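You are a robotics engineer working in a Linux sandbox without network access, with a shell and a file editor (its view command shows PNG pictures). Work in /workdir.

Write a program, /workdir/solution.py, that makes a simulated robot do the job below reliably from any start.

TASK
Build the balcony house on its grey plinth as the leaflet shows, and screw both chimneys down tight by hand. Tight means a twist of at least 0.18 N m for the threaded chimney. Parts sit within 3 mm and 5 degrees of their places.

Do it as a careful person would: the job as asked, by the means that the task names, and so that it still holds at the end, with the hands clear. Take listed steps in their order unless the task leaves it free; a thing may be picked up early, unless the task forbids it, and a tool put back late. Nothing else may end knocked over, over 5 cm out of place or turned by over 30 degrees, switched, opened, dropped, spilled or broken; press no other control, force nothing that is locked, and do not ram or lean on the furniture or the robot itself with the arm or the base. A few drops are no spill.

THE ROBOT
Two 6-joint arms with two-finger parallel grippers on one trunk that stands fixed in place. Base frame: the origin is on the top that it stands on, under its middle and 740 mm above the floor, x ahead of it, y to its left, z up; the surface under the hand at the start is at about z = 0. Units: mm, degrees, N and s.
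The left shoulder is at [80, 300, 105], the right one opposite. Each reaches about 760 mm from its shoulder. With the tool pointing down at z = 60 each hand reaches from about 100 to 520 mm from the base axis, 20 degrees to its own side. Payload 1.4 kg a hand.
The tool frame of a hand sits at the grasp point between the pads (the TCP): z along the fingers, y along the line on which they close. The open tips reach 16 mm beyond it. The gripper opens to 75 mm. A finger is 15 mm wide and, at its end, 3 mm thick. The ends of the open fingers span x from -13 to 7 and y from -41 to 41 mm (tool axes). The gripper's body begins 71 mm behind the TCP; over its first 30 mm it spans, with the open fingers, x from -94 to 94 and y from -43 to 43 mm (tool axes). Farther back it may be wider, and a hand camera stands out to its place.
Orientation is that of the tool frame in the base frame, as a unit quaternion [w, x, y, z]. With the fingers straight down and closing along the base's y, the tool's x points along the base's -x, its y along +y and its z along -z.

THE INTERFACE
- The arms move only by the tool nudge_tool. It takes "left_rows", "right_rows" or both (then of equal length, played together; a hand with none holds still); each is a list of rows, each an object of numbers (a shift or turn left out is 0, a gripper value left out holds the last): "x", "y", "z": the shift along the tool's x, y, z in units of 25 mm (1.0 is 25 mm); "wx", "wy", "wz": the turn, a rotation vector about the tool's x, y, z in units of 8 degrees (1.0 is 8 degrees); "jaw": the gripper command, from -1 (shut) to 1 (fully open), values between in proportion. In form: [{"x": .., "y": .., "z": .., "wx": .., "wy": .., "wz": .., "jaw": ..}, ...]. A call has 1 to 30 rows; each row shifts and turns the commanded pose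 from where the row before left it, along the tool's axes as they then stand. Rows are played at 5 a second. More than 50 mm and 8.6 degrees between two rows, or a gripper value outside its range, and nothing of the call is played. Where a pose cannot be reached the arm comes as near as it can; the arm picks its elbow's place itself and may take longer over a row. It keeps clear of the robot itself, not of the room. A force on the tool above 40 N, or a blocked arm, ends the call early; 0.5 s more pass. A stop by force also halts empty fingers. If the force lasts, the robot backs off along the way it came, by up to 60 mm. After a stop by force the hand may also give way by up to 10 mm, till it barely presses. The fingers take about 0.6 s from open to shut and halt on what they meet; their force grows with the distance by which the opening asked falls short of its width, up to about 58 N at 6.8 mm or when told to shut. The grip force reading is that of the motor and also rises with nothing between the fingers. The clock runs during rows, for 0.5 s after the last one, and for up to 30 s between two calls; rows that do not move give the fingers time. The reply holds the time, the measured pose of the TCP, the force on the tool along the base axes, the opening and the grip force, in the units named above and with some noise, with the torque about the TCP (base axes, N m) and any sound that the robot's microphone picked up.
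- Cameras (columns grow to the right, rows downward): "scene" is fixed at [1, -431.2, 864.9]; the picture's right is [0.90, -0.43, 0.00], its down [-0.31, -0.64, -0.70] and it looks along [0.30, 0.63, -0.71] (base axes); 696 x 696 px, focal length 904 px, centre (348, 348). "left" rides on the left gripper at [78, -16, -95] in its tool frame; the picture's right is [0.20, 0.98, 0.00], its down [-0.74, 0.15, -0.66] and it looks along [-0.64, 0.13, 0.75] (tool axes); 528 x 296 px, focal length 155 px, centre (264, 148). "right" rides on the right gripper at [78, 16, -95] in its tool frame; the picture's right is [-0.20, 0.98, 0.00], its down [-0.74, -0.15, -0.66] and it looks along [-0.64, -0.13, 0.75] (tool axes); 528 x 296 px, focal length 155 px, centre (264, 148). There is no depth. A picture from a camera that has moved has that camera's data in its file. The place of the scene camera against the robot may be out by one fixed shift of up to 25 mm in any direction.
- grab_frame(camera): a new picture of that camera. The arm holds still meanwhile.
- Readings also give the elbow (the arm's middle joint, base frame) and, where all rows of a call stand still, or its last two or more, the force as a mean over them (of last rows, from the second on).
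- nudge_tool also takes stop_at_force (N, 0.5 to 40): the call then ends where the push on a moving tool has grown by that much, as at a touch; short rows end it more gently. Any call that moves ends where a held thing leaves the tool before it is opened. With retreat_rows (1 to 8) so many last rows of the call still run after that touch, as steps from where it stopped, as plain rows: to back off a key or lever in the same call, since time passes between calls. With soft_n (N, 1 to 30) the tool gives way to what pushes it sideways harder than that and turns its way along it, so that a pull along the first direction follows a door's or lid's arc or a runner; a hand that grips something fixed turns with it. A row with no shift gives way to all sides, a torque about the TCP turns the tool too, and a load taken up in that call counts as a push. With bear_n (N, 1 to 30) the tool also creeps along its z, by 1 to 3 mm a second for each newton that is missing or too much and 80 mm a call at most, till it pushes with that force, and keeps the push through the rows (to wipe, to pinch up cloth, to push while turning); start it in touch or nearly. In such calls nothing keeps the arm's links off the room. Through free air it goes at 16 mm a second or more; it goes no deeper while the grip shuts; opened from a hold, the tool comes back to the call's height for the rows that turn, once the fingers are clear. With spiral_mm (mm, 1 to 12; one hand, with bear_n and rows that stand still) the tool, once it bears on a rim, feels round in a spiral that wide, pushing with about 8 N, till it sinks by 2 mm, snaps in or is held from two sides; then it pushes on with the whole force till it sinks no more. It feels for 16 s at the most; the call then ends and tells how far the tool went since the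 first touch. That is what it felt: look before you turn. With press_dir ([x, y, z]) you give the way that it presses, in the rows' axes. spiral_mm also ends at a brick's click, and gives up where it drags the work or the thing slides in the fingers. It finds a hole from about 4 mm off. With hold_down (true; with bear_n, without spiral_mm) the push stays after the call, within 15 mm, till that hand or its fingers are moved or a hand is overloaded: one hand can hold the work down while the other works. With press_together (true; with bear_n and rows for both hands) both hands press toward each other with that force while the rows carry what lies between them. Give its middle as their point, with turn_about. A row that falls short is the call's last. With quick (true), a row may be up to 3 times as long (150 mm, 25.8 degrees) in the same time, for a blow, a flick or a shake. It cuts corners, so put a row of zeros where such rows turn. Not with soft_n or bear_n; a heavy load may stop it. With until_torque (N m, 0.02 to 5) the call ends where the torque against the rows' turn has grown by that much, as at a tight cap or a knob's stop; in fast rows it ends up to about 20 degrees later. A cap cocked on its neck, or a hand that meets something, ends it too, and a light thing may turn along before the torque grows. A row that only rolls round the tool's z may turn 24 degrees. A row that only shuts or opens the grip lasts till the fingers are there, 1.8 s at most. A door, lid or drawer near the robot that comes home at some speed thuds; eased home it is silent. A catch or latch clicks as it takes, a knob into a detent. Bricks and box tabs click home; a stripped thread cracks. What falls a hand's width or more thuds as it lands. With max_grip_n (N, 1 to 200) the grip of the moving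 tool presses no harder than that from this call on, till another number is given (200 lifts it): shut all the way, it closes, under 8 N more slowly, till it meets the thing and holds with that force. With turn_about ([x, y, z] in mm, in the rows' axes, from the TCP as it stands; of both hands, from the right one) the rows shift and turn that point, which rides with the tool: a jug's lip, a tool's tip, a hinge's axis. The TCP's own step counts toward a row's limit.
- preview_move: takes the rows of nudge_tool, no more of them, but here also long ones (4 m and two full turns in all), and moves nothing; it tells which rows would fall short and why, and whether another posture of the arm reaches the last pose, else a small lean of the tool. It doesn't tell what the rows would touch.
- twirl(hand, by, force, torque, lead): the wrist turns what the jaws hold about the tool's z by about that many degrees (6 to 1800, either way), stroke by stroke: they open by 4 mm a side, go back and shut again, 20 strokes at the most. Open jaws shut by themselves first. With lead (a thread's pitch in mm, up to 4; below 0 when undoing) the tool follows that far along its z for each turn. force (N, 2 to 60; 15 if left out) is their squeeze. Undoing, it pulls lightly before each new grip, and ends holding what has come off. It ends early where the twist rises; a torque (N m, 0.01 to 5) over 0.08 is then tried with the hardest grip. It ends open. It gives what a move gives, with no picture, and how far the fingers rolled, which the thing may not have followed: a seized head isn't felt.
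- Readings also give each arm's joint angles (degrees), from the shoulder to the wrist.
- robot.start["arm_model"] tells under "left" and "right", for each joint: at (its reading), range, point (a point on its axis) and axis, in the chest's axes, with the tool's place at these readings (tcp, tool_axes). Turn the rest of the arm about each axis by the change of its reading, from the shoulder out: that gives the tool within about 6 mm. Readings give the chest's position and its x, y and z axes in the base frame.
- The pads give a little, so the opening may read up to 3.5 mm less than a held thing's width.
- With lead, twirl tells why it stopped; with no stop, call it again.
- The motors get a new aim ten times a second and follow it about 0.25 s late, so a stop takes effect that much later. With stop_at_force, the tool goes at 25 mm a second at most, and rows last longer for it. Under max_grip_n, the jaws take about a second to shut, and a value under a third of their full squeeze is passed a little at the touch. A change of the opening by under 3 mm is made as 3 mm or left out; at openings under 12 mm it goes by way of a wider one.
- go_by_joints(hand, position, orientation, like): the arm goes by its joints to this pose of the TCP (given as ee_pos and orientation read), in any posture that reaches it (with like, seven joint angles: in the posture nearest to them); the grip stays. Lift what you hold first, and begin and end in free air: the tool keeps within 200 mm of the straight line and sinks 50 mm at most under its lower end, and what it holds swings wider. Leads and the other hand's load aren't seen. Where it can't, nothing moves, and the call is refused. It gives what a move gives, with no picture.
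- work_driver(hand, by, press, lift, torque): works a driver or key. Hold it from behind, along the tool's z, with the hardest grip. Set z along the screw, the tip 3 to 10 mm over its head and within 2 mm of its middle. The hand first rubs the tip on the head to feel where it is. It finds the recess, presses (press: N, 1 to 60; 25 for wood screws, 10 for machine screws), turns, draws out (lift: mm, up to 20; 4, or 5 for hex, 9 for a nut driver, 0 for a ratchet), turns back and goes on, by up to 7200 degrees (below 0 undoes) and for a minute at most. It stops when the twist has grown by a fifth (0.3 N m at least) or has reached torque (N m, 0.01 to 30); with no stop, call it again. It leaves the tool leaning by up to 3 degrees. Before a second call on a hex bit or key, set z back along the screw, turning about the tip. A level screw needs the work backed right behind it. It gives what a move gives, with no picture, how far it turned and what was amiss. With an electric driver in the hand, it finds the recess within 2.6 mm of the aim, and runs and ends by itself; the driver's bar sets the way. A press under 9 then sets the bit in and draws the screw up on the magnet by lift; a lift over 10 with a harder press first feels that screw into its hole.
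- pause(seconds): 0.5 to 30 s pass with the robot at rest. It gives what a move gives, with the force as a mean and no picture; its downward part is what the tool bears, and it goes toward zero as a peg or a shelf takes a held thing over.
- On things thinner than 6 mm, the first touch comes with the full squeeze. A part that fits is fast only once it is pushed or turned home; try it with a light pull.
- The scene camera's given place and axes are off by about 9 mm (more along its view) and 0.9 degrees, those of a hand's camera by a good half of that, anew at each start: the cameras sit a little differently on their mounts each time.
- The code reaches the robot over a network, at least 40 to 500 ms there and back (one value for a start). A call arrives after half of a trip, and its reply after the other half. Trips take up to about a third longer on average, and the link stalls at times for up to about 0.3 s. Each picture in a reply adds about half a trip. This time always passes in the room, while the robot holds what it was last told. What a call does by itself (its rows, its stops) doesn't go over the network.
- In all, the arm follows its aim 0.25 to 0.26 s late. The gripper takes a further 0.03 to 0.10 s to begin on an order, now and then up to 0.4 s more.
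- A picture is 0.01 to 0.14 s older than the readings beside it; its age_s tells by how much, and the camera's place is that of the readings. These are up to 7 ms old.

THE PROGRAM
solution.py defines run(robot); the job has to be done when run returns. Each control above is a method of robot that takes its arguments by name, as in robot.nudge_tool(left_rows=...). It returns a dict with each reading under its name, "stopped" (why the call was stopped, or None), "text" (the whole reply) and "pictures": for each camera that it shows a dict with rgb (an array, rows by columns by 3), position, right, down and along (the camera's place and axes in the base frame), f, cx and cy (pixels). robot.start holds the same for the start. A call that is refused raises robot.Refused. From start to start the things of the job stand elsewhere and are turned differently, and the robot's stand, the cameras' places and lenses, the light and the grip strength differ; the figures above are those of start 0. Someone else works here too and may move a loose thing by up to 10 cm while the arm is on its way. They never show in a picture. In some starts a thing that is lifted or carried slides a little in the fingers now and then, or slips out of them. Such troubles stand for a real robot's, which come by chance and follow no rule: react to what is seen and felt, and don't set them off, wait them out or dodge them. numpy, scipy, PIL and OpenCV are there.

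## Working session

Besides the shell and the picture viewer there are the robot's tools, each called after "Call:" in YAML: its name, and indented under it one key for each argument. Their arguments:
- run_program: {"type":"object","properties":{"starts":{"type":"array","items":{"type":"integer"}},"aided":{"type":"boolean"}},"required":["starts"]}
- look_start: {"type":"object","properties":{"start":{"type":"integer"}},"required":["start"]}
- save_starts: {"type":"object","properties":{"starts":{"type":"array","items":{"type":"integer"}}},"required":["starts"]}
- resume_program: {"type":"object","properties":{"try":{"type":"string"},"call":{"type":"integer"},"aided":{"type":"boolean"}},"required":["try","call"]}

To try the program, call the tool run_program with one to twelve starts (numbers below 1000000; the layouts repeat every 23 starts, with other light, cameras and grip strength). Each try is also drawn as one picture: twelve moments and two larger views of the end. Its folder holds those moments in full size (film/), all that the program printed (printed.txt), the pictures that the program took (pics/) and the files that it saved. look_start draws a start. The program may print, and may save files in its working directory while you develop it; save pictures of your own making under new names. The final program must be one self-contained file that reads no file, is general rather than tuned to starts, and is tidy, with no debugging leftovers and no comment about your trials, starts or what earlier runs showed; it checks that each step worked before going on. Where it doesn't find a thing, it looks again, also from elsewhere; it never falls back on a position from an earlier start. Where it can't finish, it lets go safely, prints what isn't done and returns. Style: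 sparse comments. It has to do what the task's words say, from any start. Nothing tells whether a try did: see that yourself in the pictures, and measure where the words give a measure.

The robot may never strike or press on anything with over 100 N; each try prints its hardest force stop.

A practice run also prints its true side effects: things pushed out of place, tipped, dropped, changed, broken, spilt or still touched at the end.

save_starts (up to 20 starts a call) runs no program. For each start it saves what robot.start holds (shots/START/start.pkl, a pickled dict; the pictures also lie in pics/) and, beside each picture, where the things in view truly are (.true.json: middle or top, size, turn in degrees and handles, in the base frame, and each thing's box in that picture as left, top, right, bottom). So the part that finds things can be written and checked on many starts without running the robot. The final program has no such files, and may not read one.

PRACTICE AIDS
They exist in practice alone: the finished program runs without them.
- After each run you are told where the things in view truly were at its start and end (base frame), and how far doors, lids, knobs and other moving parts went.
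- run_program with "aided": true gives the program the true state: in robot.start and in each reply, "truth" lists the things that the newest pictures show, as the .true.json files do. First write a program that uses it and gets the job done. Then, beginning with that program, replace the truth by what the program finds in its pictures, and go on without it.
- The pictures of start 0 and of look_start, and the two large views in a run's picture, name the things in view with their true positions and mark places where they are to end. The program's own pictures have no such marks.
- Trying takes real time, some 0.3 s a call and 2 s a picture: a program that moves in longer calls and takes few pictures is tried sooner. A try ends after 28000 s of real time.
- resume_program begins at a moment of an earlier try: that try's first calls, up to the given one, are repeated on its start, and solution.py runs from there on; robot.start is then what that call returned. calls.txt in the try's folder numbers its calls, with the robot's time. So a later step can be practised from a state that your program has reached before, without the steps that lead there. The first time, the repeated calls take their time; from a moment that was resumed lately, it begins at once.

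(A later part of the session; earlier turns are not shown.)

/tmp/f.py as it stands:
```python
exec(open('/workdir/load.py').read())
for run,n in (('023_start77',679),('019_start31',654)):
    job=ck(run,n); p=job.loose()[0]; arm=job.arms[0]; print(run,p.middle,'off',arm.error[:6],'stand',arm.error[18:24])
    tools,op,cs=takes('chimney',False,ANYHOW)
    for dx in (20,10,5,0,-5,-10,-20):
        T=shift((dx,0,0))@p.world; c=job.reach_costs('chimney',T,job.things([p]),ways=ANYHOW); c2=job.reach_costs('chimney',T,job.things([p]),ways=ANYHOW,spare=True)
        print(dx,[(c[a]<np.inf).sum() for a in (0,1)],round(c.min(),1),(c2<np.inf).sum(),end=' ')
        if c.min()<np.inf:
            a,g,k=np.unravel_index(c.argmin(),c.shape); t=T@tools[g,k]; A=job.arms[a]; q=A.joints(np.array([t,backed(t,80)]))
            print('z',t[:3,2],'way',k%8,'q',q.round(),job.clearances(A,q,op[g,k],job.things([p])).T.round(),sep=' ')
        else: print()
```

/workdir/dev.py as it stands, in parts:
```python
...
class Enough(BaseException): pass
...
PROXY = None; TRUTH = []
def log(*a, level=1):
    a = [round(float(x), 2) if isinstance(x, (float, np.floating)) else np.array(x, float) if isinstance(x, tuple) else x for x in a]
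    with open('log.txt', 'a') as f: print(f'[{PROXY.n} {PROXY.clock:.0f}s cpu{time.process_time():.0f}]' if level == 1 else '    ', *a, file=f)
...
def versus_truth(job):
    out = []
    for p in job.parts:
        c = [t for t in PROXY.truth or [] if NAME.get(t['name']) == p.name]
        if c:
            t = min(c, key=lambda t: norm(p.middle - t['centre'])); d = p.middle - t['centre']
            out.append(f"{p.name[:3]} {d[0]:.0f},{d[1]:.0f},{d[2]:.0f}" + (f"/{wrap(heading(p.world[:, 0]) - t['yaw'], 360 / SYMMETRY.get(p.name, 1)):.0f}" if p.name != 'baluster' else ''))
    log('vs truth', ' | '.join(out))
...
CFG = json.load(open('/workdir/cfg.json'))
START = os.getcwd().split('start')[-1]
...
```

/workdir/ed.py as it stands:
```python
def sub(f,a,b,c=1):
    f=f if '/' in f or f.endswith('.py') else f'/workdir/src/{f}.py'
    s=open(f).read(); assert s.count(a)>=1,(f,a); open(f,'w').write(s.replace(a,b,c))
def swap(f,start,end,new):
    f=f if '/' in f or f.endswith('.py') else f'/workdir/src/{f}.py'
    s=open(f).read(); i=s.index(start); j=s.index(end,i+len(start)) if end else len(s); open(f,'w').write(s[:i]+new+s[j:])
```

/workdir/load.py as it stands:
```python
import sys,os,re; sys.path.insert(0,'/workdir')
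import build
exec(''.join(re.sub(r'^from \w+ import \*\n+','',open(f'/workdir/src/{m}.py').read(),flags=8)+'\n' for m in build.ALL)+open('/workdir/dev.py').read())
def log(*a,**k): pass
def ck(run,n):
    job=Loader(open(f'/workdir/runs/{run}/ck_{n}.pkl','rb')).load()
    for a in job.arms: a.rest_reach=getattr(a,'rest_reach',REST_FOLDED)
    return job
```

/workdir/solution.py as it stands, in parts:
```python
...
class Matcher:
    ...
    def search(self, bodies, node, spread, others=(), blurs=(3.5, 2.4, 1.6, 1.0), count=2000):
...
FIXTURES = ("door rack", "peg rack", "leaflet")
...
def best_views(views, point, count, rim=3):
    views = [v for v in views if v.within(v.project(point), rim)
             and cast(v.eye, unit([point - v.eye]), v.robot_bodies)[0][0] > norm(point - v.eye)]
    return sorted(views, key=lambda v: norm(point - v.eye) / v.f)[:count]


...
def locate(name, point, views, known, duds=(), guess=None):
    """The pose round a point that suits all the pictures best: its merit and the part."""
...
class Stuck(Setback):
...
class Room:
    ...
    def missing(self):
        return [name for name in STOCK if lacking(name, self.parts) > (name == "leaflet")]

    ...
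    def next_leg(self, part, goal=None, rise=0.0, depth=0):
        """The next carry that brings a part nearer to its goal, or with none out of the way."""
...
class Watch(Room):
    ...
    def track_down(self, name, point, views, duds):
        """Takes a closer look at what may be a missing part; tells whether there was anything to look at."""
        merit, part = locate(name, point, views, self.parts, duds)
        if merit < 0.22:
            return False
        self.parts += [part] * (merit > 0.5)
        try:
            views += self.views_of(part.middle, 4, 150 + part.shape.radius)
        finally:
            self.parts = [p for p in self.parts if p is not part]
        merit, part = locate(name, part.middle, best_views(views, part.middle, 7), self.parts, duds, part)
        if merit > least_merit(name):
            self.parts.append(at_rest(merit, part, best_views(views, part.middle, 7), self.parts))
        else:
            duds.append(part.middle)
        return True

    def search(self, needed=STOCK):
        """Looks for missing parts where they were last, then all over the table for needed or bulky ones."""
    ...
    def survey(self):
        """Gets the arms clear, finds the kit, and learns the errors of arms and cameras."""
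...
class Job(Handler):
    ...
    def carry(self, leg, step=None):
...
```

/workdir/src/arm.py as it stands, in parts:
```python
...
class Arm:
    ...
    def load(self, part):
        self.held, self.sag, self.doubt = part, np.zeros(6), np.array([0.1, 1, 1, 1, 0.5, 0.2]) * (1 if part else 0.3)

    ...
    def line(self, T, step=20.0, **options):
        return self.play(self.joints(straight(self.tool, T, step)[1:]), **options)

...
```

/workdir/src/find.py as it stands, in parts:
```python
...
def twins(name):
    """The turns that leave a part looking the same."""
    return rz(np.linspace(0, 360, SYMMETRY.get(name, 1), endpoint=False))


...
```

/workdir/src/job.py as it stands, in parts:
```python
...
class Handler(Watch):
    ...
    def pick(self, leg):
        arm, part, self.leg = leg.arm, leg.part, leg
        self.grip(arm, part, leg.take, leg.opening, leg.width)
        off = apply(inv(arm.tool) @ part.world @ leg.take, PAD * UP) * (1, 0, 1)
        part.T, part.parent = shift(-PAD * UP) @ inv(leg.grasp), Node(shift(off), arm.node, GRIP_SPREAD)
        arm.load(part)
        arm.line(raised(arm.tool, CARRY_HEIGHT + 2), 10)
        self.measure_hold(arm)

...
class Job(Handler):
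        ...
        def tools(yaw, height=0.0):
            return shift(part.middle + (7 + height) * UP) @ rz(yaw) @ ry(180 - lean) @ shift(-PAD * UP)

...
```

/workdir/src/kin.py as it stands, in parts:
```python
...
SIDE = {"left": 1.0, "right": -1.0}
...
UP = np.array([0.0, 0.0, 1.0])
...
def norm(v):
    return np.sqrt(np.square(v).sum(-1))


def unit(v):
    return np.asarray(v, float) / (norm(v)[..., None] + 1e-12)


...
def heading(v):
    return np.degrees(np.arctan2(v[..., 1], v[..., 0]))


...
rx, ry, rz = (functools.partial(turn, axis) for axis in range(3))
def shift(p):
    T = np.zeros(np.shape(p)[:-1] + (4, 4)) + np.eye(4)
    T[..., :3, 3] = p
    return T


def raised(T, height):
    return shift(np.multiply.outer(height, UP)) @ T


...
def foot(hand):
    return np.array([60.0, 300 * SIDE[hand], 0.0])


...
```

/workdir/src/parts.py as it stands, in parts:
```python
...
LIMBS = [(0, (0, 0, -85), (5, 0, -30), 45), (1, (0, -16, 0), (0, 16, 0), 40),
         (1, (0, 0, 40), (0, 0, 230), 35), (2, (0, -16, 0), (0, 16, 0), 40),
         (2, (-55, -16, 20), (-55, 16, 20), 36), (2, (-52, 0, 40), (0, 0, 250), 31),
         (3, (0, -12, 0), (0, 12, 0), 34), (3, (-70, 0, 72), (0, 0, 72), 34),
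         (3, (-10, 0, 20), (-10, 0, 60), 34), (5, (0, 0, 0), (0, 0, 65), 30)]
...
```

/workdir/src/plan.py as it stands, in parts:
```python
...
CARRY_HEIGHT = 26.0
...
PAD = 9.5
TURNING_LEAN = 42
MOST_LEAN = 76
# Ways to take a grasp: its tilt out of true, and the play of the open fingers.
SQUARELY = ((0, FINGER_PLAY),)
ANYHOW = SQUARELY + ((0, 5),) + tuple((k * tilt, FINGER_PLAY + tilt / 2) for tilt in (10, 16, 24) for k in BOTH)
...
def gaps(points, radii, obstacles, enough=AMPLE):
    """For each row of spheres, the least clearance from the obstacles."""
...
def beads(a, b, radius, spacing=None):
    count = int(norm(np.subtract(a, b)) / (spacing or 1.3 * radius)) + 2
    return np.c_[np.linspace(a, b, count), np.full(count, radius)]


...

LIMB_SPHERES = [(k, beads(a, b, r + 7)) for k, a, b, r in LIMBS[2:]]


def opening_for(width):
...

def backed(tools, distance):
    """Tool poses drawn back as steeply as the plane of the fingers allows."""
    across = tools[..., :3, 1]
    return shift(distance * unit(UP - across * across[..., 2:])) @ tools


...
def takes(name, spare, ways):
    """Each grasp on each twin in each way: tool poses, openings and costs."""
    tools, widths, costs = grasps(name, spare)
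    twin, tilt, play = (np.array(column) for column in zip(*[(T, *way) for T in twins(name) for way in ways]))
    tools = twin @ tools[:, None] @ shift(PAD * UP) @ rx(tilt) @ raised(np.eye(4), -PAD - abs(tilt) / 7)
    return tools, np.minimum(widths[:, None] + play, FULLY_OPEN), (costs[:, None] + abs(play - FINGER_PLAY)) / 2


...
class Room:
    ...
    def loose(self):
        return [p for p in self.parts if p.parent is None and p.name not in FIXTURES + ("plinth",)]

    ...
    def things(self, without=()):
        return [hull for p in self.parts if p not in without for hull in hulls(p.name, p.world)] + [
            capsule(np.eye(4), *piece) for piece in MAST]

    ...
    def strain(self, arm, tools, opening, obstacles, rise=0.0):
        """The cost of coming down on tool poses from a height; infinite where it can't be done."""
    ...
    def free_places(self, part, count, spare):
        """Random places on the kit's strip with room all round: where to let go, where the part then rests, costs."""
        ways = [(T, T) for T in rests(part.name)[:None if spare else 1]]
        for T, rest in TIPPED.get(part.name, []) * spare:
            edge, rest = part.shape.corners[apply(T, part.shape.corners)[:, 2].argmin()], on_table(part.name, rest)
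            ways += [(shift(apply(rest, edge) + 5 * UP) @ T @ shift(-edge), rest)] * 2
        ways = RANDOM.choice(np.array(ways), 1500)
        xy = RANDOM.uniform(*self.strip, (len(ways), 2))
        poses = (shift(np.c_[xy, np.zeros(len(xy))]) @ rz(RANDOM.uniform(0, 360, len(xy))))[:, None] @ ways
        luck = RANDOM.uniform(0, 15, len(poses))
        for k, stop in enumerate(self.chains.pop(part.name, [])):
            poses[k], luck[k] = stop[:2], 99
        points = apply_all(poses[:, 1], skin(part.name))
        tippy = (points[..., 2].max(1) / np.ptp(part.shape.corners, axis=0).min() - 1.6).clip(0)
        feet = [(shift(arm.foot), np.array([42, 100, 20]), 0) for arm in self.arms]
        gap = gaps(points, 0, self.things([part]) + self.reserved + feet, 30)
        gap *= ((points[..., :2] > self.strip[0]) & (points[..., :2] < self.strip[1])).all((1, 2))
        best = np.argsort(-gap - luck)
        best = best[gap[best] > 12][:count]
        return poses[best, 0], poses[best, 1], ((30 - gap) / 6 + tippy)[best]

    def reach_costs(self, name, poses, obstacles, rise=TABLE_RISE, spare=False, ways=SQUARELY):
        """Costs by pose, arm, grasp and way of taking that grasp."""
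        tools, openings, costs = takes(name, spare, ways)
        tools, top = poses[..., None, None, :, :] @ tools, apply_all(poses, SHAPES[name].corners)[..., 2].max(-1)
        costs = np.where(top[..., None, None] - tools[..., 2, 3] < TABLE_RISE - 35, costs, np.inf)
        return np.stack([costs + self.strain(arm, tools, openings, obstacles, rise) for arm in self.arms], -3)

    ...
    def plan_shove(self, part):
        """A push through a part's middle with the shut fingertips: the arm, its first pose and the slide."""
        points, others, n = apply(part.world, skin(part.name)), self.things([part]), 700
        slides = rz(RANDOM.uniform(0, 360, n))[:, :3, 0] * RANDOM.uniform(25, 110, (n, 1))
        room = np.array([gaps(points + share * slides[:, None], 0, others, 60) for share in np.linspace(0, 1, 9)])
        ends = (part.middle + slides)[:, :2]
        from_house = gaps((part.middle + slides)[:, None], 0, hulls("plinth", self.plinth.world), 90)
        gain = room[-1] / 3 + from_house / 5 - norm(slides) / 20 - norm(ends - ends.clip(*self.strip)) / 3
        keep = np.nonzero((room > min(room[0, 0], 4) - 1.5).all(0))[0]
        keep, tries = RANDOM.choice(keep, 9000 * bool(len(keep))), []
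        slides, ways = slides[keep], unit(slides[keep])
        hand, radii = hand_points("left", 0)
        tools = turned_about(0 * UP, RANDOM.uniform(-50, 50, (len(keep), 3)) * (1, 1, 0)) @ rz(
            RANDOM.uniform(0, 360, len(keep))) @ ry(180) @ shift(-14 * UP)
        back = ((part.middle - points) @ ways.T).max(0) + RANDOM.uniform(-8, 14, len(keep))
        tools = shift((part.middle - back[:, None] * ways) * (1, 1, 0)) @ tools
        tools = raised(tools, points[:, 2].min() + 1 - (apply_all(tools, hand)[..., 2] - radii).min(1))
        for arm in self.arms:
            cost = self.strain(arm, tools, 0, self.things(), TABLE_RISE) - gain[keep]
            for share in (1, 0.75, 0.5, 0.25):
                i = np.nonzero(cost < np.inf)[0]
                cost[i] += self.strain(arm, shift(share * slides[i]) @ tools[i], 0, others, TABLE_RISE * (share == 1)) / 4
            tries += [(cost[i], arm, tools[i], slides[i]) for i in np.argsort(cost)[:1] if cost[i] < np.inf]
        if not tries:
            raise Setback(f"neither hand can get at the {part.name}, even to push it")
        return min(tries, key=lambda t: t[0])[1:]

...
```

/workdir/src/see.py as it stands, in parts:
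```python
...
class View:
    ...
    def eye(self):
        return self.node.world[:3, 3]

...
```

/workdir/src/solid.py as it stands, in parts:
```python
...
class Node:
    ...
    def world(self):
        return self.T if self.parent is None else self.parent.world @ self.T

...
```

```bash
cd /workdir && cat dev.py; cat cfg.json; cat build.py; ls runs | tail -30; ls runs/028_start100
```

```text
import pickle, time, json, sys, io, traceback
cv2.setNumThreads(1)
np.set_printoptions(precision=2, suppress=True, linewidth=220, legacy='1.25')
sys.path.insert(0, '/workdir')
from vw import overlay, mont
NAME={'house plinth':'plinth','ground storey':'ground storey','upper storey':'upper storey','balcony floor':'floor','tiled roof':'roof','handrail':'handrail','baluster':'baluster','threaded chimney':'chimney','house door':'door','balcony shutter':'shutter'}
import ctypes; TRIM = ctypes.CDLL(None).malloc_trim
class Enough(BaseException): pass
class Proxy:
    def __init__(s, robot): s.r = robot; s.n = 0; s.start = robot.start; s.Refused = robot.Refused; s.clock = 0; s.truth = None
    def __getattr__(s, name):
        def call(**k):
            if os.path.exists('/workdir/STOP') or os.path.exists('STOP'): raise Enough('stop file')
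            TRIM(0)
            out = getattr(s.r, name)(**k); s.n += 1; s.clock = out.get('clock', s.clock); s.truth = out.get('truth', s.truth)
            TRUTH.append((s.n, [(NAME[t['name']], t['centre'], t['yaw']) for t in s.truth or [] if t['name'] in NAME]))
            if out.get('stopped'): log('STOPPED', out['stopped'])
            for line in out.get('text', '').splitlines():
                if not line.startswith(('clock', 'left_', 'right_', 'chest', 'stopped', 'stops so far')) and 'joints allow' not in line and name != 'grab_frame': log('HEARD', line[:200])
            return out
        return call
PROXY = None; TRUTH = []
def log(*a, level=1):
    a = [round(float(x), 2) if isinstance(x, (float, np.floating)) else np.array(x, float) if isinstance(x, tuple) else x for x in a]
    with open('log.txt', 'a') as f: print(f'[{PROXY.n} {PROXY.clock:.0f}s cpu{time.process_time():.0f}]' if level == 1 else '    ', *a, file=f)
def snap(tag, views, outlines=()):
    mont([overlay(v, outlines, size=(520, 400)) for v in views], 3, f's_{PROXY.n:04d}_{tag.replace(" ", "")}.jpg')
class Saver(pickle.Pickler):
    def persistent_id(s, o):
        if isinstance(o, Proxy): return 'PROXY'
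        if isinstance(o, type) and globals().get(o.__name__) is o: return o.__name__
        if isinstance(o, Shape):
            for k, v in SHAPES.items():
                if v is o: return 'shape:' + k
class Loader(pickle.Unpickler):
    def persistent_load(s, k): return SHAPES[k[6:]] if k.startswith('shape:') else globals()[k]
def save(o, name):
    with open(name, 'wb') as f: Saver(f).dump(o)
def checkpoint(job):
    job.dev_shots = None; save(job, f'ck_{PROXY.n}.pkl')
def versus_truth(job):
    out = []
    for p in job.parts:
        c = [t for t in PROXY.truth or [] if NAME.get(t['name']) == p.name]
        if c:
            t = min(c, key=lambda t: norm(p.middle - t['centre'])); d = p.middle - t['centre']
            out.append(f"{p.name[:3]} {d[0]:.0f},{d[1]:.0f},{d[2]:.0f}" + (f"/{wrap(heading(p.world[:, 0]) - t['yaw'], 360 / SYMMETRY.get(p.name, 1)):.0f}" if p.name != 'baluster' else ''))
    log('vs truth', ' | '.join(out))
def relative_truth(job, part, step):
    tr = PROXY.truth or []
    pl = [t for t in tr if t['name'] == 'house plinth']; c = [t for t in tr if NAME.get(t['name']) == part.name]
    if pl and c:
        t = min(c, key=lambda t: norm(part.middle - t['centre'])); P = shift(np.subtract(pl[0]['centre'], (0, 0, 106))) @ rz(pl[0]['yaw'])
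        seat = apply(inv(job.plinth.world) @ job.seat(step), part.shape.middle)
        log('   TRUE rel', apply(inv(P), t['centre']) - seat, wrap(t['yaw'] - pl[0]['yaw']), 'tilt', t.get('tilt'), 'est', apply(inv(job.plinth.world), part.middle) - seat, rotvec((inv(job.plinth.world) @ part.world)[:3, :3]) if part.name not in SYMMETRY else '', 'plinth', pl[0]['centre'], pl[0]['yaw'])
MOVES = []
def record(arm, n): MOVES.append((PROXY.n, arm.hand, n, getattr(arm, 'wanted', arm.q), arm.q, arm.aim, arm.sag, arm.force, arm.held.name if arm.held else None))
def keep_views(job, views):
    if len([f for f in os.listdir('.') if f.startswith('views_')]) < 8: save((job, views, PROXY.truth), f'views_{PROXY.n}.pkl')
def final_truth(job):
    seen = {}
    for t in PROXY.truth or []: seen[t['name'], tuple(t['centre'])] = t
    pl = [t for t in seen.values() if t['name'] == 'house plinth'][0]
    P = shift(np.subtract(pl['centre'], (0, 0, 106))) @ rz(pl['yaw'])
    log('FINAL', ' | '.join(f"{NAME[t['name']][:3]} {np.round(apply(inv(P), t['centre']), 1)} {wrap(t['yaw'] - pl['yaw']):.0f} t{t.get('tilt')}" for t in seen.values() if t['name'] in NAME))
CFG = json.load(open('/workdir/cfg.json'))
START = os.getcwd().split('start')[-1]
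LUCK = np.random.default_rng([CFG.get('seed', 0), int(START) if START.isdigit() else 0])
_haul, _advance = Job.haul, Job.advance
def haul(self, arm, tool):
    name = arm.held.name; self.dev_drops = getattr(self, 'dev_drops', [])
    if self.dev_drops.count(name) < CFG.get('inject', {}).get(START, []).count(name[:3]) and self.leg.final:
        self.dev_drops.append(name)
        path = self.low_route(arm, tool); k = min(len(path) - 2, int(len(path) * LUCK.uniform(0.4, 1.4)))
        arm.play(path[:k]); log('INJECT', name, k, len(path), arm.held.middle)
        arm.play(path[k:k + 2], arm.width + 12); arm.jaws(0)
        raise Setback('injected drop')
    _haul(self, arm, tool)
def advance(self, step):
    if STEPS.index(step) >= CFG.get('steps', 99) or PROXY.clock > CFG.get('clock', 1e9): raise Enough('enough')
    if CFG.get('noscrew') and START in CFG['noscrew'] and step in self.fitted: return self.tight.add(step)
    self.dev_shoves = getattr(self, 'dev_shoves', [])
    if START in CFG.get('shove', []) and step.name in getattr(self, 'dev_drops', []) and step.name not in self.dev_shoves:
        c = [p for p in self.loose() if p.name == step.name]
        if c: self.dev_shoves.append(step.name); self.shove_next = True; raise Stuck(c[-1])
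    _advance(self, step)
Job.haul, Job.advance = haul, advance
def run(robot):
    global PROXY
    PROXY = Proxy(robot)
    try:
        if robot.start.get('clock', 1) > 0:
            f = open('/workdir/resume.txt').read().split(); PROXY.n = int(f[1])
            job = Loader(open(f'/workdir/runs/{f[0]}/ck_{f[1]}.pkl', 'rb')).load()
            job.amiss = set()
            if CFG.get('confirm'): job.confirm(list(job.fitted)[-1])
        else:
            job = Job(PROXY)
        job.build()
        job.finish()
        if PROXY.truth and not job.undone(): final_truth(job)
    except (Exception, Enough): log(traceback.format_exc())
    pickle.dump(MOVES, open('moves.pkl', 'wb')); pickle.dump(TRUTH, open('truth.pkl', 'wb'))
{"clock":4000}
import sys,re
def build(mods,extra='',dev=True):
    out=[]
    for m in mods:
        s=open(f'/workdir/src/{m}.py').read()
        s=re.sub(r'^from \w+ import \*\n+','',s,flags=re.M)
        if not dev: s=''.join(l for l in s.splitlines(True) if not l.rstrip().endswith('# DEV'))
        out.append(s.rstrip()+'\n')
    head="import os\nos.environ['OPENBLAS_NUM_THREADS']='1'\n" if dev else ''
    open('/workdir/solution.py','w').write(head+'\n\n'.join(out)+extra)
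ALL='kin solid parts see find arm plan watch job'.split()
if __name__=='__main__':
    a=sys.argv[1:]
    if a and a[0]=='final': build(ALL,dev=False)
    else: build(ALL[:ALL.index(a[0])+1],''.join('\n\n'+open(f).read() for f in a[1:]))
023_start81
024_start72
025_start82
025_start83
025_start84
025_start85
025_start86
025_start87
025_start88
025_start89
025_start90
025_start91
025_start92
025_start93
026_start85
027_start62
027_start77
027_start85
028_start100
028_start101
028_start102
028_start103
028_start104
028_start108
028_start94
028_start95
028_start96
028_start97
028_start98
028_start99
calls.txt
film
film.png
pics
printed.txt
solution.py
```

```bash
cd /workdir && timeout 300 python /tmp/f.py; ls runs/028_start100/film; grep -n "" runs/028_start100/calls.txt | tail -5; grep -c "" runs/028_start100/calls.txt; for s in 8 31 54 77; do ls -d runs/*_start$s 2>/dev/null; done
```

```text
023_start77 [133.47 308.03  15.36] off [0.42 0.17 0.07 2.36 1.04 4.56] stand [ 9.29  0.28 -3.87 -0.14 -1.01 -0.  ]
20 [24, 0] 10.7 53 z [-0.29  0.08 -0.95] way 4 q [[-10. -13. 141.  66.  96.  38.]
 [ -5. -14. 124.  85.  95.  43.]] [[  3.  12.  98.  12.]
 [ 11.  12. 115.  12.]]
10 [6, 0] 12.0 15 z [-0.36 -0.01 -0.93] way 4 q [[-15.  -9. 141.  67.  94.  32.]
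 [ -9. -12. 125.  87.  92.  37.]] [[ -0.  12. 103.  12.]
 [  1.  12. 117.  12.]]
5 [5, 0] 20.9 10 z [-0.36 -0.01 -0.93] way 4 q [[-15. -10. 142.  68.  94.  32.]
 [ -9. -13. 126.  87.  92.  37.]] [[ -3.  12.  99.  12.]
 [ -4.  12. 112.  12.]]
0 [1, 0] 31.9 4 z [-0.36 -0.01 -0.93] way 4 q [[-16. -12. 143.  68.  94.  31.]
 [-10. -14. 126.  87.  92.  37.]] [[ -8.  12.  94.  12.]
 [ -9.  12. 108.  12.]]
-5 [0, 0] inf 0 
-10 [0, 0] inf 0 
-20 [0, 0] inf 0 
019_start31 [133.08 308.33  15.21] off [-0.07  0.07  0.19  2.44  1.07  4.43] stand [ 9.09 -0.18 -3.93 -0.13 -1.01  0.  ]
20 [25, 0] 10.7 54 z [-0.29  0.08 -0.95] way 4 q [[-10. -13. 141.  66.  96.  38.]
 [ -4. -14. 124.  85.  95.  43.]] [[  3.  12.  98.  12.]
 [ 11.  12. 114.  12.]]
10 [7, 0] 11.9 16 z [-0.36 -0.02 -0.93] way 4 q [[-15.  -9. 141.  67.  94.  32.]
 [ -9. -12. 125.  87.  92.  37.]] [[ -1.  12. 103.  12.]
 [  1.  12. 117.  12.]]
5 [5, 0] 21.1 11 z [-0.36 -0.02 -0.93] way 4 q [[-15. -10. 142.  67.  94.  32.]
 [ -9. -13. 125.  87.  92.  37.]] [[ -4.  12.  98.  12.]
 [ -4.  12. 112.  12.]]
0 [2, 0] 32.0 4 z [-0.36 -0.02 -0.93] way 4 q [[-16. -12. 143.  68.  94.  31.]
 [-10. -14. 126.  87.  92.  37.]] [[ -8.  12.  94.  12.]
 [ -9.  12. 107.  12.]]
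-5 [0, 0] inf 0 
-10 [0, 0] inf 0 
-20 [0, 0] inf 0 
00_0s.png
01_549s.png
02_822s.png
03_1312s.png
04_1694s.png
05_2073s.png
06_2316s.png
07_2569s.png
08_2692s.png
09_2988s.png
10_3135s.png
11_3233s.png
1716:1716 3226.9 s nudge_tool
1717:1717 3227.2 s grab_frame
1718:1718 3229.1 s grab_frame
1719:1719 3229.4 s grab_frame
1720:1720 3233.1 s nudge_tool
1720
runs/015_start8
runs/018_start8
runs/019_start31
runs/023_start77
runs/027_start77
```

Call:
save_starts:
  starts: [8,31,54,77,100]

```text
shots/8: start.pkl, pics/000_scene.true.json, pics/000_right.true.json, pics/000_left.true.json
shots/31: start.pkl, pics/000_scene.true.json, pics/000_right.true.json, pics/000_left.true.json
shots/54: start.pkl, pics/000_scene.true.json, pics/000_right.true.json, pics/000_left.true.json
shots/77: start.pkl, pics/000_scene.true.json, pics/000_right.true.json, pics/000_left.true.json
shots/100: start.pkl, pics/000_scene.true.json, pics/000_right.true.json, pics/000_left.true.json
```

```bash
cd /workdir && python - <<'E'
import json,glob,numpy as np
for s in (8,31,54,77,100):
    t=json.load(open(f'shots/{s}/pics/000_scene.true.json'))
    t=t if isinstance(t,list) else t.get('things',t)
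    print(s,[(x['centre']) for x in t if 'chimney' in x['name']])
# nearest things to the feet on all layouts
for s in range(23):
    out=[]
    seen={}
    for f in glob.glob(f'shots/{s}/pics/*.true.json'):
        t=json.load(open(f)); t=t if isinstance(t,list) else t.get('things',t)
        for x in t:
            if 'centre' in x: seen[x['name'],tuple(x['centre'])]=x
    for x in seen.values():
        d=min(np.hypot(x['centre'][0]-60,abs(x['centre'][1])-300),999)
        if d<135: out.append((x['name'],round(d),x['centre'][:2]))
    print(s,out)
E
```

```text
8 [[137.0, 309.0, 15.0], [282.0, 145.0, 15.0]]
31 [[137.0, 309.0, 15.0], [282.0, 145.0, 15.0]]
54 [[137.0, 309.0, 15.0], [282.0, 145.0, 15.0]]
77 [[137.0, 309.0, 15.0], [282.0, 145.0, 15.0]]
100 [[137.0, 309.0, 15.0], [282.0, 145.0, 15.0]]
0 []
1 []
2 []
3 []
4 []
5 []
6 []
7 []
8 [('threaded chimney', 78, [137.0, 309.0])]
9 [('threaded chimney', 115, [146.0, 224.0])]
10 []
11 []
12 []
13 [('threaded chimney', 131, [160.0, -216.0])]
14 []
15 [('baluster', 115, [167.0, -341.0]), ('threaded chimney', 135, [188.0, -258.0])]
16 [('threaded chimney', 104, [163.0, -286.0])]
17 []
18 []
19 []
20 []
21 [('handrail', 131, [169.0, 228.0])]
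22 []
```

View /workdir/runs/028_start100/film.png

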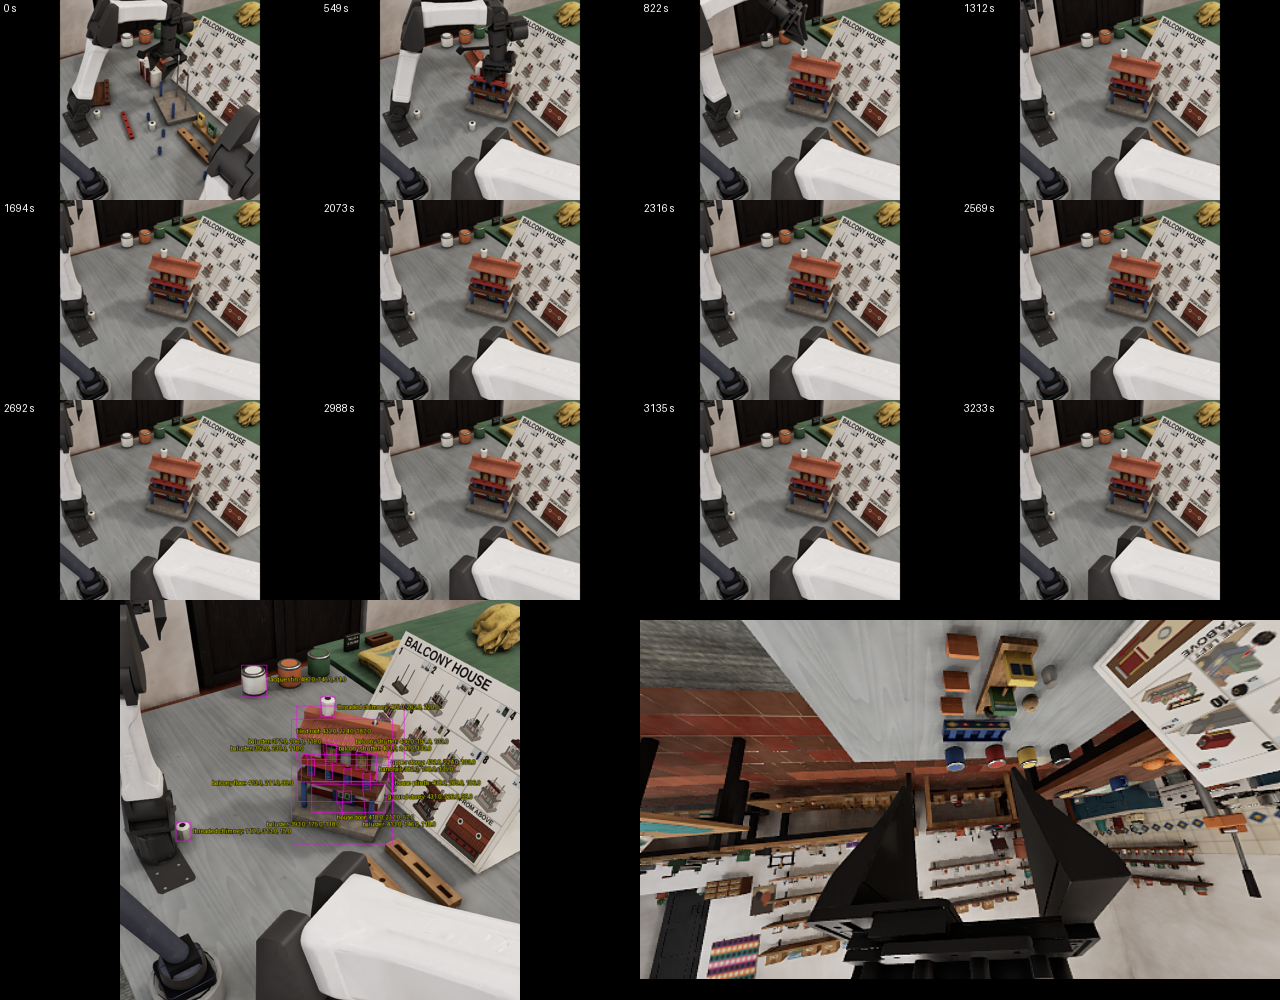

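```bash
cd /workdir && cat > /tmp/g.py <<'E'
exec(open('/workdir/load.py').read())
job=ck('023_start77',679); p=job.loose()[0]; print(p.middle, heading(p.world[:,0]))
rng=np.random.default_rng(0); n=60000
yaw=rng.uniform(0,360,n); lean=rng.uniform(-60,70,n); tilt=rng.uniform(-30,30,n)
take=shift((0,0,20))@rz(yaw)@ry(180-lean)@rx(tilt)@raised(np.eye(4),-PAD-abs(tilt)/7)
op=24.2+12+abs(tilt)/2
for dx in (10,0,-5,-10,-15,-20):
    T=shift(p.world[:3,3]+(dx,0,0))
    for rise in (80,50,0):
        out=[]
        for arm in job.arms:
            c=job.strain(arm,T@take,op,job.things([p]),rise); ok=c<np.inf
            k=c.argmin()
            out.append(f'{arm.hand} n={ok.sum()} '+(f'best {c[k]:.0f} yaw {yaw[k]:.0f} lean {lean[k]:.0f} tilt {tilt[k]:.0f} | tilt<10: {(ok&(abs(tilt)<10)).sum()} <17: {(ok&(abs(tilt)<17)).sum()}' if ok.any() else ''))
        print(dx,rise,' || '.join(out))
E
timeout 550 python /tmp/g.py
```

```text
[133.47 308.03  15.36] 7.164757886943975
10 80 left n=276 best 2 yaw 53 lean -13 tilt -17 | tilt<10: 55 <17: 166 || right n=0 
10 50 left n=1315 best 1 yaw 53 lean -13 tilt -17 | tilt<10: 187 <17: 482 || right n=0 
10 0 left n=1736 best 1 yaw 61 lean -18 tilt -10 | tilt<10: 299 <17: 608 || right n=1 best 6 yaw 173 lean 49 tilt 25 | tilt<10: 0 <17: 0
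0 80 left n=28 best 19 yaw 48 lean -15 tilt -19 | tilt<10: 0 <17: 14 || right n=0 
0 50 left n=478 best 11 yaw 39 lean -31 tilt -23 | tilt<10: 6 <17: 124 || right n=0 
0 0 left n=721 best 1 yaw 43 lean -30 tilt -21 | tilt<10: 96 <17: 268 || right n=0 
-5 80 left n=0  || right n=0 
-5 50 left n=94 best 20 yaw 35 lean -35 tilt -22 | tilt<10: 0 <17: 13 || right n=0 
-5 0 left n=378 best 5 yaw 38 lean -30 tilt -25 | tilt<10: 35 <17: 145 || right n=0 
-10 80 left n=0  || right n=0 
-10 50 left n=0  || right n=0 
-10 0 left n=148 best 11 yaw 38 lean -30 tilt -25 | tilt<10: 2 <17: 33 || right n=0 
-15 80 left n=0  || right n=0 
-15 50 left n=0  || right n=0 
-15 0 left n=34 best 19 yaw 38 lean -30 tilt -25 | tilt<10: 0 <17: 1 || right n=0 
-20 80 left n=0  || right n=0 
-20 50 left n=0  || right n=0 
-20 0 left n=1 best 28 yaw 36 lean -30 tilt -26 | tilt<10: 0 <17: 0 || right n=0 
```

```bash
cd /workdir && cp -r src /tmp/src_before && python - <<'E'
from ed import *
sub('plan','''def backed(tools, distance):
    """Tool poses drawn back as steeply as the plane of the fingers allows."""
    across = tools[..., :3, 1]
    return shift(distance * unit(UP - across * across[..., 2:])) @ tools
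''','''def from_feet(points):
    return (points - np.where(points[..., 1:2] > 0, foot("left"), foot("right"))) * (1, 1, 0)


def way_up(tools):
    """Straight up, but slanting outward under an arm's shoulder."""
    out = from_feet(tools[..., :3, 3])
    return UP + unit(out) * ((UNDER_SHOULDER - norm(out)) / 60).clip(0, 0.7)[..., None]


def backed(tools, distance):
    """Tool poses drawn back as nearly along the way up as the plane of the fingers allows."""
    across, way = tools[..., :3, 1], way_up(tools)
    return shift(distance * unit(way - across * (across * way).sum(-1)[..., None])) @ tools
''')
sub('plan','MOST_LEAN = 76\n','MOST_LEAN = 76\nUNDER_SHOULDER = 105.0\n')
E
cat > /tmp/h.py <<'E'
exec(open('/workdir/load.py').read())
job=ck('023_start77',679); p=job.loose()[0]; print(p.middle, heading(p.world[:,0]))
for dx in (30,20,10,5,0,-5,-10,-15,-20):
    out=[]
    for yaw in (0,9,18,27,36):
        T=shift(p.world[:3,3]+(dx,0,0))@rz(yaw)
        c0=job.reach_costs('chimney',T,job.things([p])); c=job.reach_costs('chimney',T,job.things([p]),ways=ANYHOW); c2=job.reach_costs('chimney',T,job.things([p]),ways=ANYHOW,spare=True)
        out.append(f'{(c0<np.inf).sum()}/{(c<np.inf).sum()}/{(c2<np.inf).sum()} ({c0.min():.0f},{c.min():.0f})')
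    print(dx,*out,sep='\t')
E
timeout 500 python /tmp/h.py; timeout 300 python /tmp/g.py | grep " 80 "
```

```text
[133.47 308.03  15.36] 7.164757886943975
30	5/58/110 (16,10)	6/56/102 (9,8)	6/58/110 (7,7)	6/52/97 (8,8)	6/54/98 (11,10)
20	1/26/52 (34,12)	2/23/55 (20,10)	5/29/58 (15,10)	4/21/44 (23,10)	2/17/40 (29,12)
10	0/6/18 (inf,15)	0/9/19 (inf,12)	4/18/31 (26,11)	0/11/24 (inf,13)	0/7/17 (inf,21)
5	0/5/10 (inf,22)	0/8/14 (inf,13)	0/7/14 (inf,16)	0/5/11 (inf,22)	0/3/9 (inf,29)
0	0/2/6 (inf,29)	0/6/12 (inf,20)	0/5/12 (inf,24)	0/3/9 (inf,30)	0/1/3 (inf,35)
-5	0/2/2 (inf,27)	0/4/8 (inf,26)	0/2/7 (inf,32)	0/0/4 (inf,inf)	0/0/1 (inf,inf)
-10	0/2/2 (inf,34)	0/1/2 (inf,35)	0/0/2 (inf,inf)	0/0/0 (inf,inf)	0/0/0 (inf,inf)
-15	0/0/0 (inf,inf)	0/0/0 (inf,inf)	0/0/0 (inf,inf)	0/0/0 (inf,inf)	0/0/0 (inf,inf)
-20	0/0/0 (inf,inf)	0/0/0 (inf,inf)	0/0/0 (inf,inf)	0/0/0 (inf,inf)	0/0/0 (inf,inf)
10 80 left n=406 best 2 yaw 53 lean -13 tilt -17 | tilt<10: 125 <17: 257 || right n=0 
0 80 left n=163 best 5 yaw 51 lean -28 tilt -14 | tilt<10: 39 <17: 101 || right n=0 
-5 80 left n=92 best 11 yaw 46 lean -24 tilt -22 | tilt<10: 10 <17: 47 || right n=0 
-10 80 left n=27 best 18 yaw 42 lean -29 tilt -20 | tilt<10: 0 <17: 10 || right n=0 
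-15 80 left n=5 best 23 yaw 43 lean -30 tilt -21 | tilt<10: 0 <17: 1 || right n=0 
-20 80 left n=0  || right n=0 
```

```bash
cd /workdir && python - <<'E'
from ed import *
sub('plan','''        feet = [(shift(arm.foot), np.array([42, 100, 20]), 0) for arm in self.arms]
        gap = gaps(points, 0, self.things([part]) + self.reserved + feet, 30)''','''        gap = gaps(points, 0, self.things([part]) + self.reserved + FEET, 30)''')
sub('plan','''LIMB_SPHERES = [(k, beads(a, b, r + 7)) for k, a, b, r in LIMBS[2:]]
''','''LIMB_SPHERES = [(k, beads(a, b, r + 7)) for k, a, b, r in LIMBS[2:]]
FEET = [(shift(foot(hand)), np.array(half), radius) for hand in SIDE for half, radius in (((42, 100, 20), 0), ((0, 0, 60), 60))]
''')
sub('plan','''slides[:, None], 0, others, 60) for share''','''slides[:, None], 0, others + FEET, 60) for share''')
sub('plan','''    twin, tilt, play = (np.array(column) for column in zip(*[(T, *way) for T in twins(name) for way in ways]))
''','''    turns = rz(np.arange(0, 360, 15)) if name == "chimney" and ways != SQUARELY else twins(name)
    twin, tilt, play = (np.array(column) for column in zip(*[(T, *way) for T in turns for way in ways]))
''')
sub('job','''        arm.line(raised(arm.tool, CARRY_HEIGHT + 2), 10)
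''','''        arm.line(shift((CARRY_HEIGHT + 2) * way_up(arm.tool)) @ arm.tool, 10)
''')
E
timeout 500 python /tmp/h.py; grep -n "def best_views" -A14 src/find.py; grep -n "def locate" -A62 src/find.py; grep -n "def twins" -A5 src/find.py; grep -n "^SYMMETRY" src/*.py
```

```text
[133.47 308.03  15.36] 7.164757886943975
30	5/164/318 (16,8)	6/160/304 (9,8)	6/162/316 (7,7)	6/161/311 (8,8)	6/159/306 (11,7)
20	1/74/150 (34,10)	2/68/149 (20,10)	5/77/155 (15,10)	4/67/151 (23,10)	2/69/148 (29,10)
10	0/26/65 (inf,11)	0/31/69 (inf,12)	4/29/63 (26,11)	0/33/66 (inf,12)	0/31/65 (inf,11)
5	0/16/36 (inf,14)	0/18/36 (inf,13)	0/15/35 (inf,16)	0/15/36 (inf,13)	0/21/40 (inf,14)
0	0/9/25 (inf,22)	0/10/25 (inf,20)	0/9/24 (inf,24)	0/10/24 (inf,20)	0/10/24 (inf,21)
-5	0/5/14 (inf,27)	0/5/13 (inf,26)	0/6/12 (inf,24)	0/6/14 (inf,27)	0/7/13 (inf,24)
-10	0/2/4 (inf,34)	0/1/3 (inf,35)	0/2/4 (inf,32)	0/1/2 (inf,38)	0/3/7 (inf,33)
-15	0/0/0 (inf,inf)	0/0/0 (inf,inf)	0/0/0 (inf,inf)	0/1/0 (inf,37)	0/0/0 (inf,inf)
-20	0/0/0 (inf,inf)	0/0/0 (inf,inf)	0/0/0 (inf,inf)	0/0/0 (inf,inf)	0/0/0 (inf,inf)
155:def best_views(views, point, count, rim=3):
156-    views = [v for v in views if v.within(v.project(point), rim)
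157-             and cast(v.eye, unit([point - v.eye]), v.robot_bodies)[0][0] > norm(point - v.eye)]
158-    return sorted(views, key=lambda v: norm(point - v.eye) / v.f)[:count]
159-
160-
161-def lacking(name, known):
162-    return STOCK[name] - sum(part.name == name for part in known)
163-
164-
165-def least_merit(name):
166-    return 0.3 if name == "leaflet" else 0.5
167-
168-
169-def best_reading(part, views, others, slack=1.0):
325:def locate(name, point, views, known, duds=(), guess=None):
326-    """The pose round a point that suits all the pictures best: its merit and the part."""
327-    shape, clues = SHAPES[name], [Clues(view, name, point, known) for view in views]
328-
329-    def score(poses, blur, count):
330-        edges, paint, shown = sum(clue.scores(poses.reshape(-1, 4, 4), blur, count) for clue in clues)
331-        return (edges / (shown + 1) * (0.25 + paint / (shown + 0.5))).reshape(poses.shape[:-2])
332-
333-    poses, size = scatter(name, point, clues, known, duds), 1.5 + shape.radius / 9
334-    scores = score(poses, size, 30)
335-    for keep, tries, share in ((250, 24, 1), (120, 30, 0.85), (60, 50, 0.7), (30, 70, 0.5), (16, 90, 0.35), (10, 120, 0.25)):
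336-        poses, blur = poses[np.argsort(-scores)[:keep]], share * size
337-        steps = RANDOM.normal(size=(2, keep, tries, 3)) * np.linspace(0, blur, tries)[:, None]
338-        poses = shift(steps[0]) @ poses[:, None] @ turned_about(shape.middle, steps[1] * 85 / shape.radius)
339-        scores = score(poses, blur, SKETCH_POINTS)
340-        poses, scores = poses[np.arange(keep), scores.argmax(1)], scores.max(1)
341-    rated = []
342-    for part in [Part(name, T, None) for T in poses[np.argsort(-scores)]] + [guess] * bool(guess):
343-        if part is guess or len(rated) < 3 and all(norm(part.middle - other.middle) > 4 for _, other in rated):
344-            near = best_views(views, part.middle, 7)
345-            merit, part = best_reading(part, near, known)
346-            rated.append((float(merit * min(1, len(near) / 3 + 0.1)), part))
347-    log("locate", name, np.sort(scores)[::-3], [(round(m, 2), p.middle.round()) for m, p in rated], level=2)  # DEV
348-    return max(rated, key=lambda r: r[0])
349-def log(*a, level=1): pass  # DEV
350-def snap(*a): pass  # DEV
351-def record(*a): pass  # DEV
20:def twins(name):
21-    """The turns that leave a part looking the same."""
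22-    return rz(np.linspace(0, 360, SYMMETRY.get(name, 1), endpoint=False))
23-
24-
25-def bottom(name, poses):
src/find.py:8:SYMMETRY = {"roof": 2, "handrail": 2, "door": 2, "shutter": 2, "door rack": 2, "peg rack": 2,
```

```bash
cd /workdir && python - <<'E'
from ed import *
sub('watch','''        merit, part = locate(name, part.middle, best_views(views, part.middle, 7), self.parts, duds, part)
''','''        merit, part = locate(name, part.middle, best_views(views, part.middle, 7) or views[-1:], self.parts, duds, part)
''')
E
cat > nearfoot.py <<'E'
def advance(self, step):
    if not self.surveyed: return self.survey()
    if PROXY.clock > 1100: raise Enough('time')
    near = [p for p in self.loose() if norm(from_feet(p.middle)) < 125]
    log('NEAR', [(p.name, p.middle, heading(p.world[:, 0]), p.world[2, 2]) for p in near]); versus_truth(self)
    if not near:
        if self.missing() and set(self.missing()) - set(FIXTURES): self.search(); return
        raise Enough('done')
    if START in CFG.get('footshove', []) and not getattr(self, 'dev_did', 0):
        self.dev_did, self.shove_next = 1, True
        raise Stuck(near[0])
    self.carry(self.next_leg(near[0]))
Job.advance = advance
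E
echo '{"clock":4000,"footshove":["31","77"]}' > cfg.json; python build.py job dev.py nearfoot.py; python -c "import ast;ast.parse(open('solution.py').read())"; ls STOP 2>/dev/null
```

```text
(no output)
```

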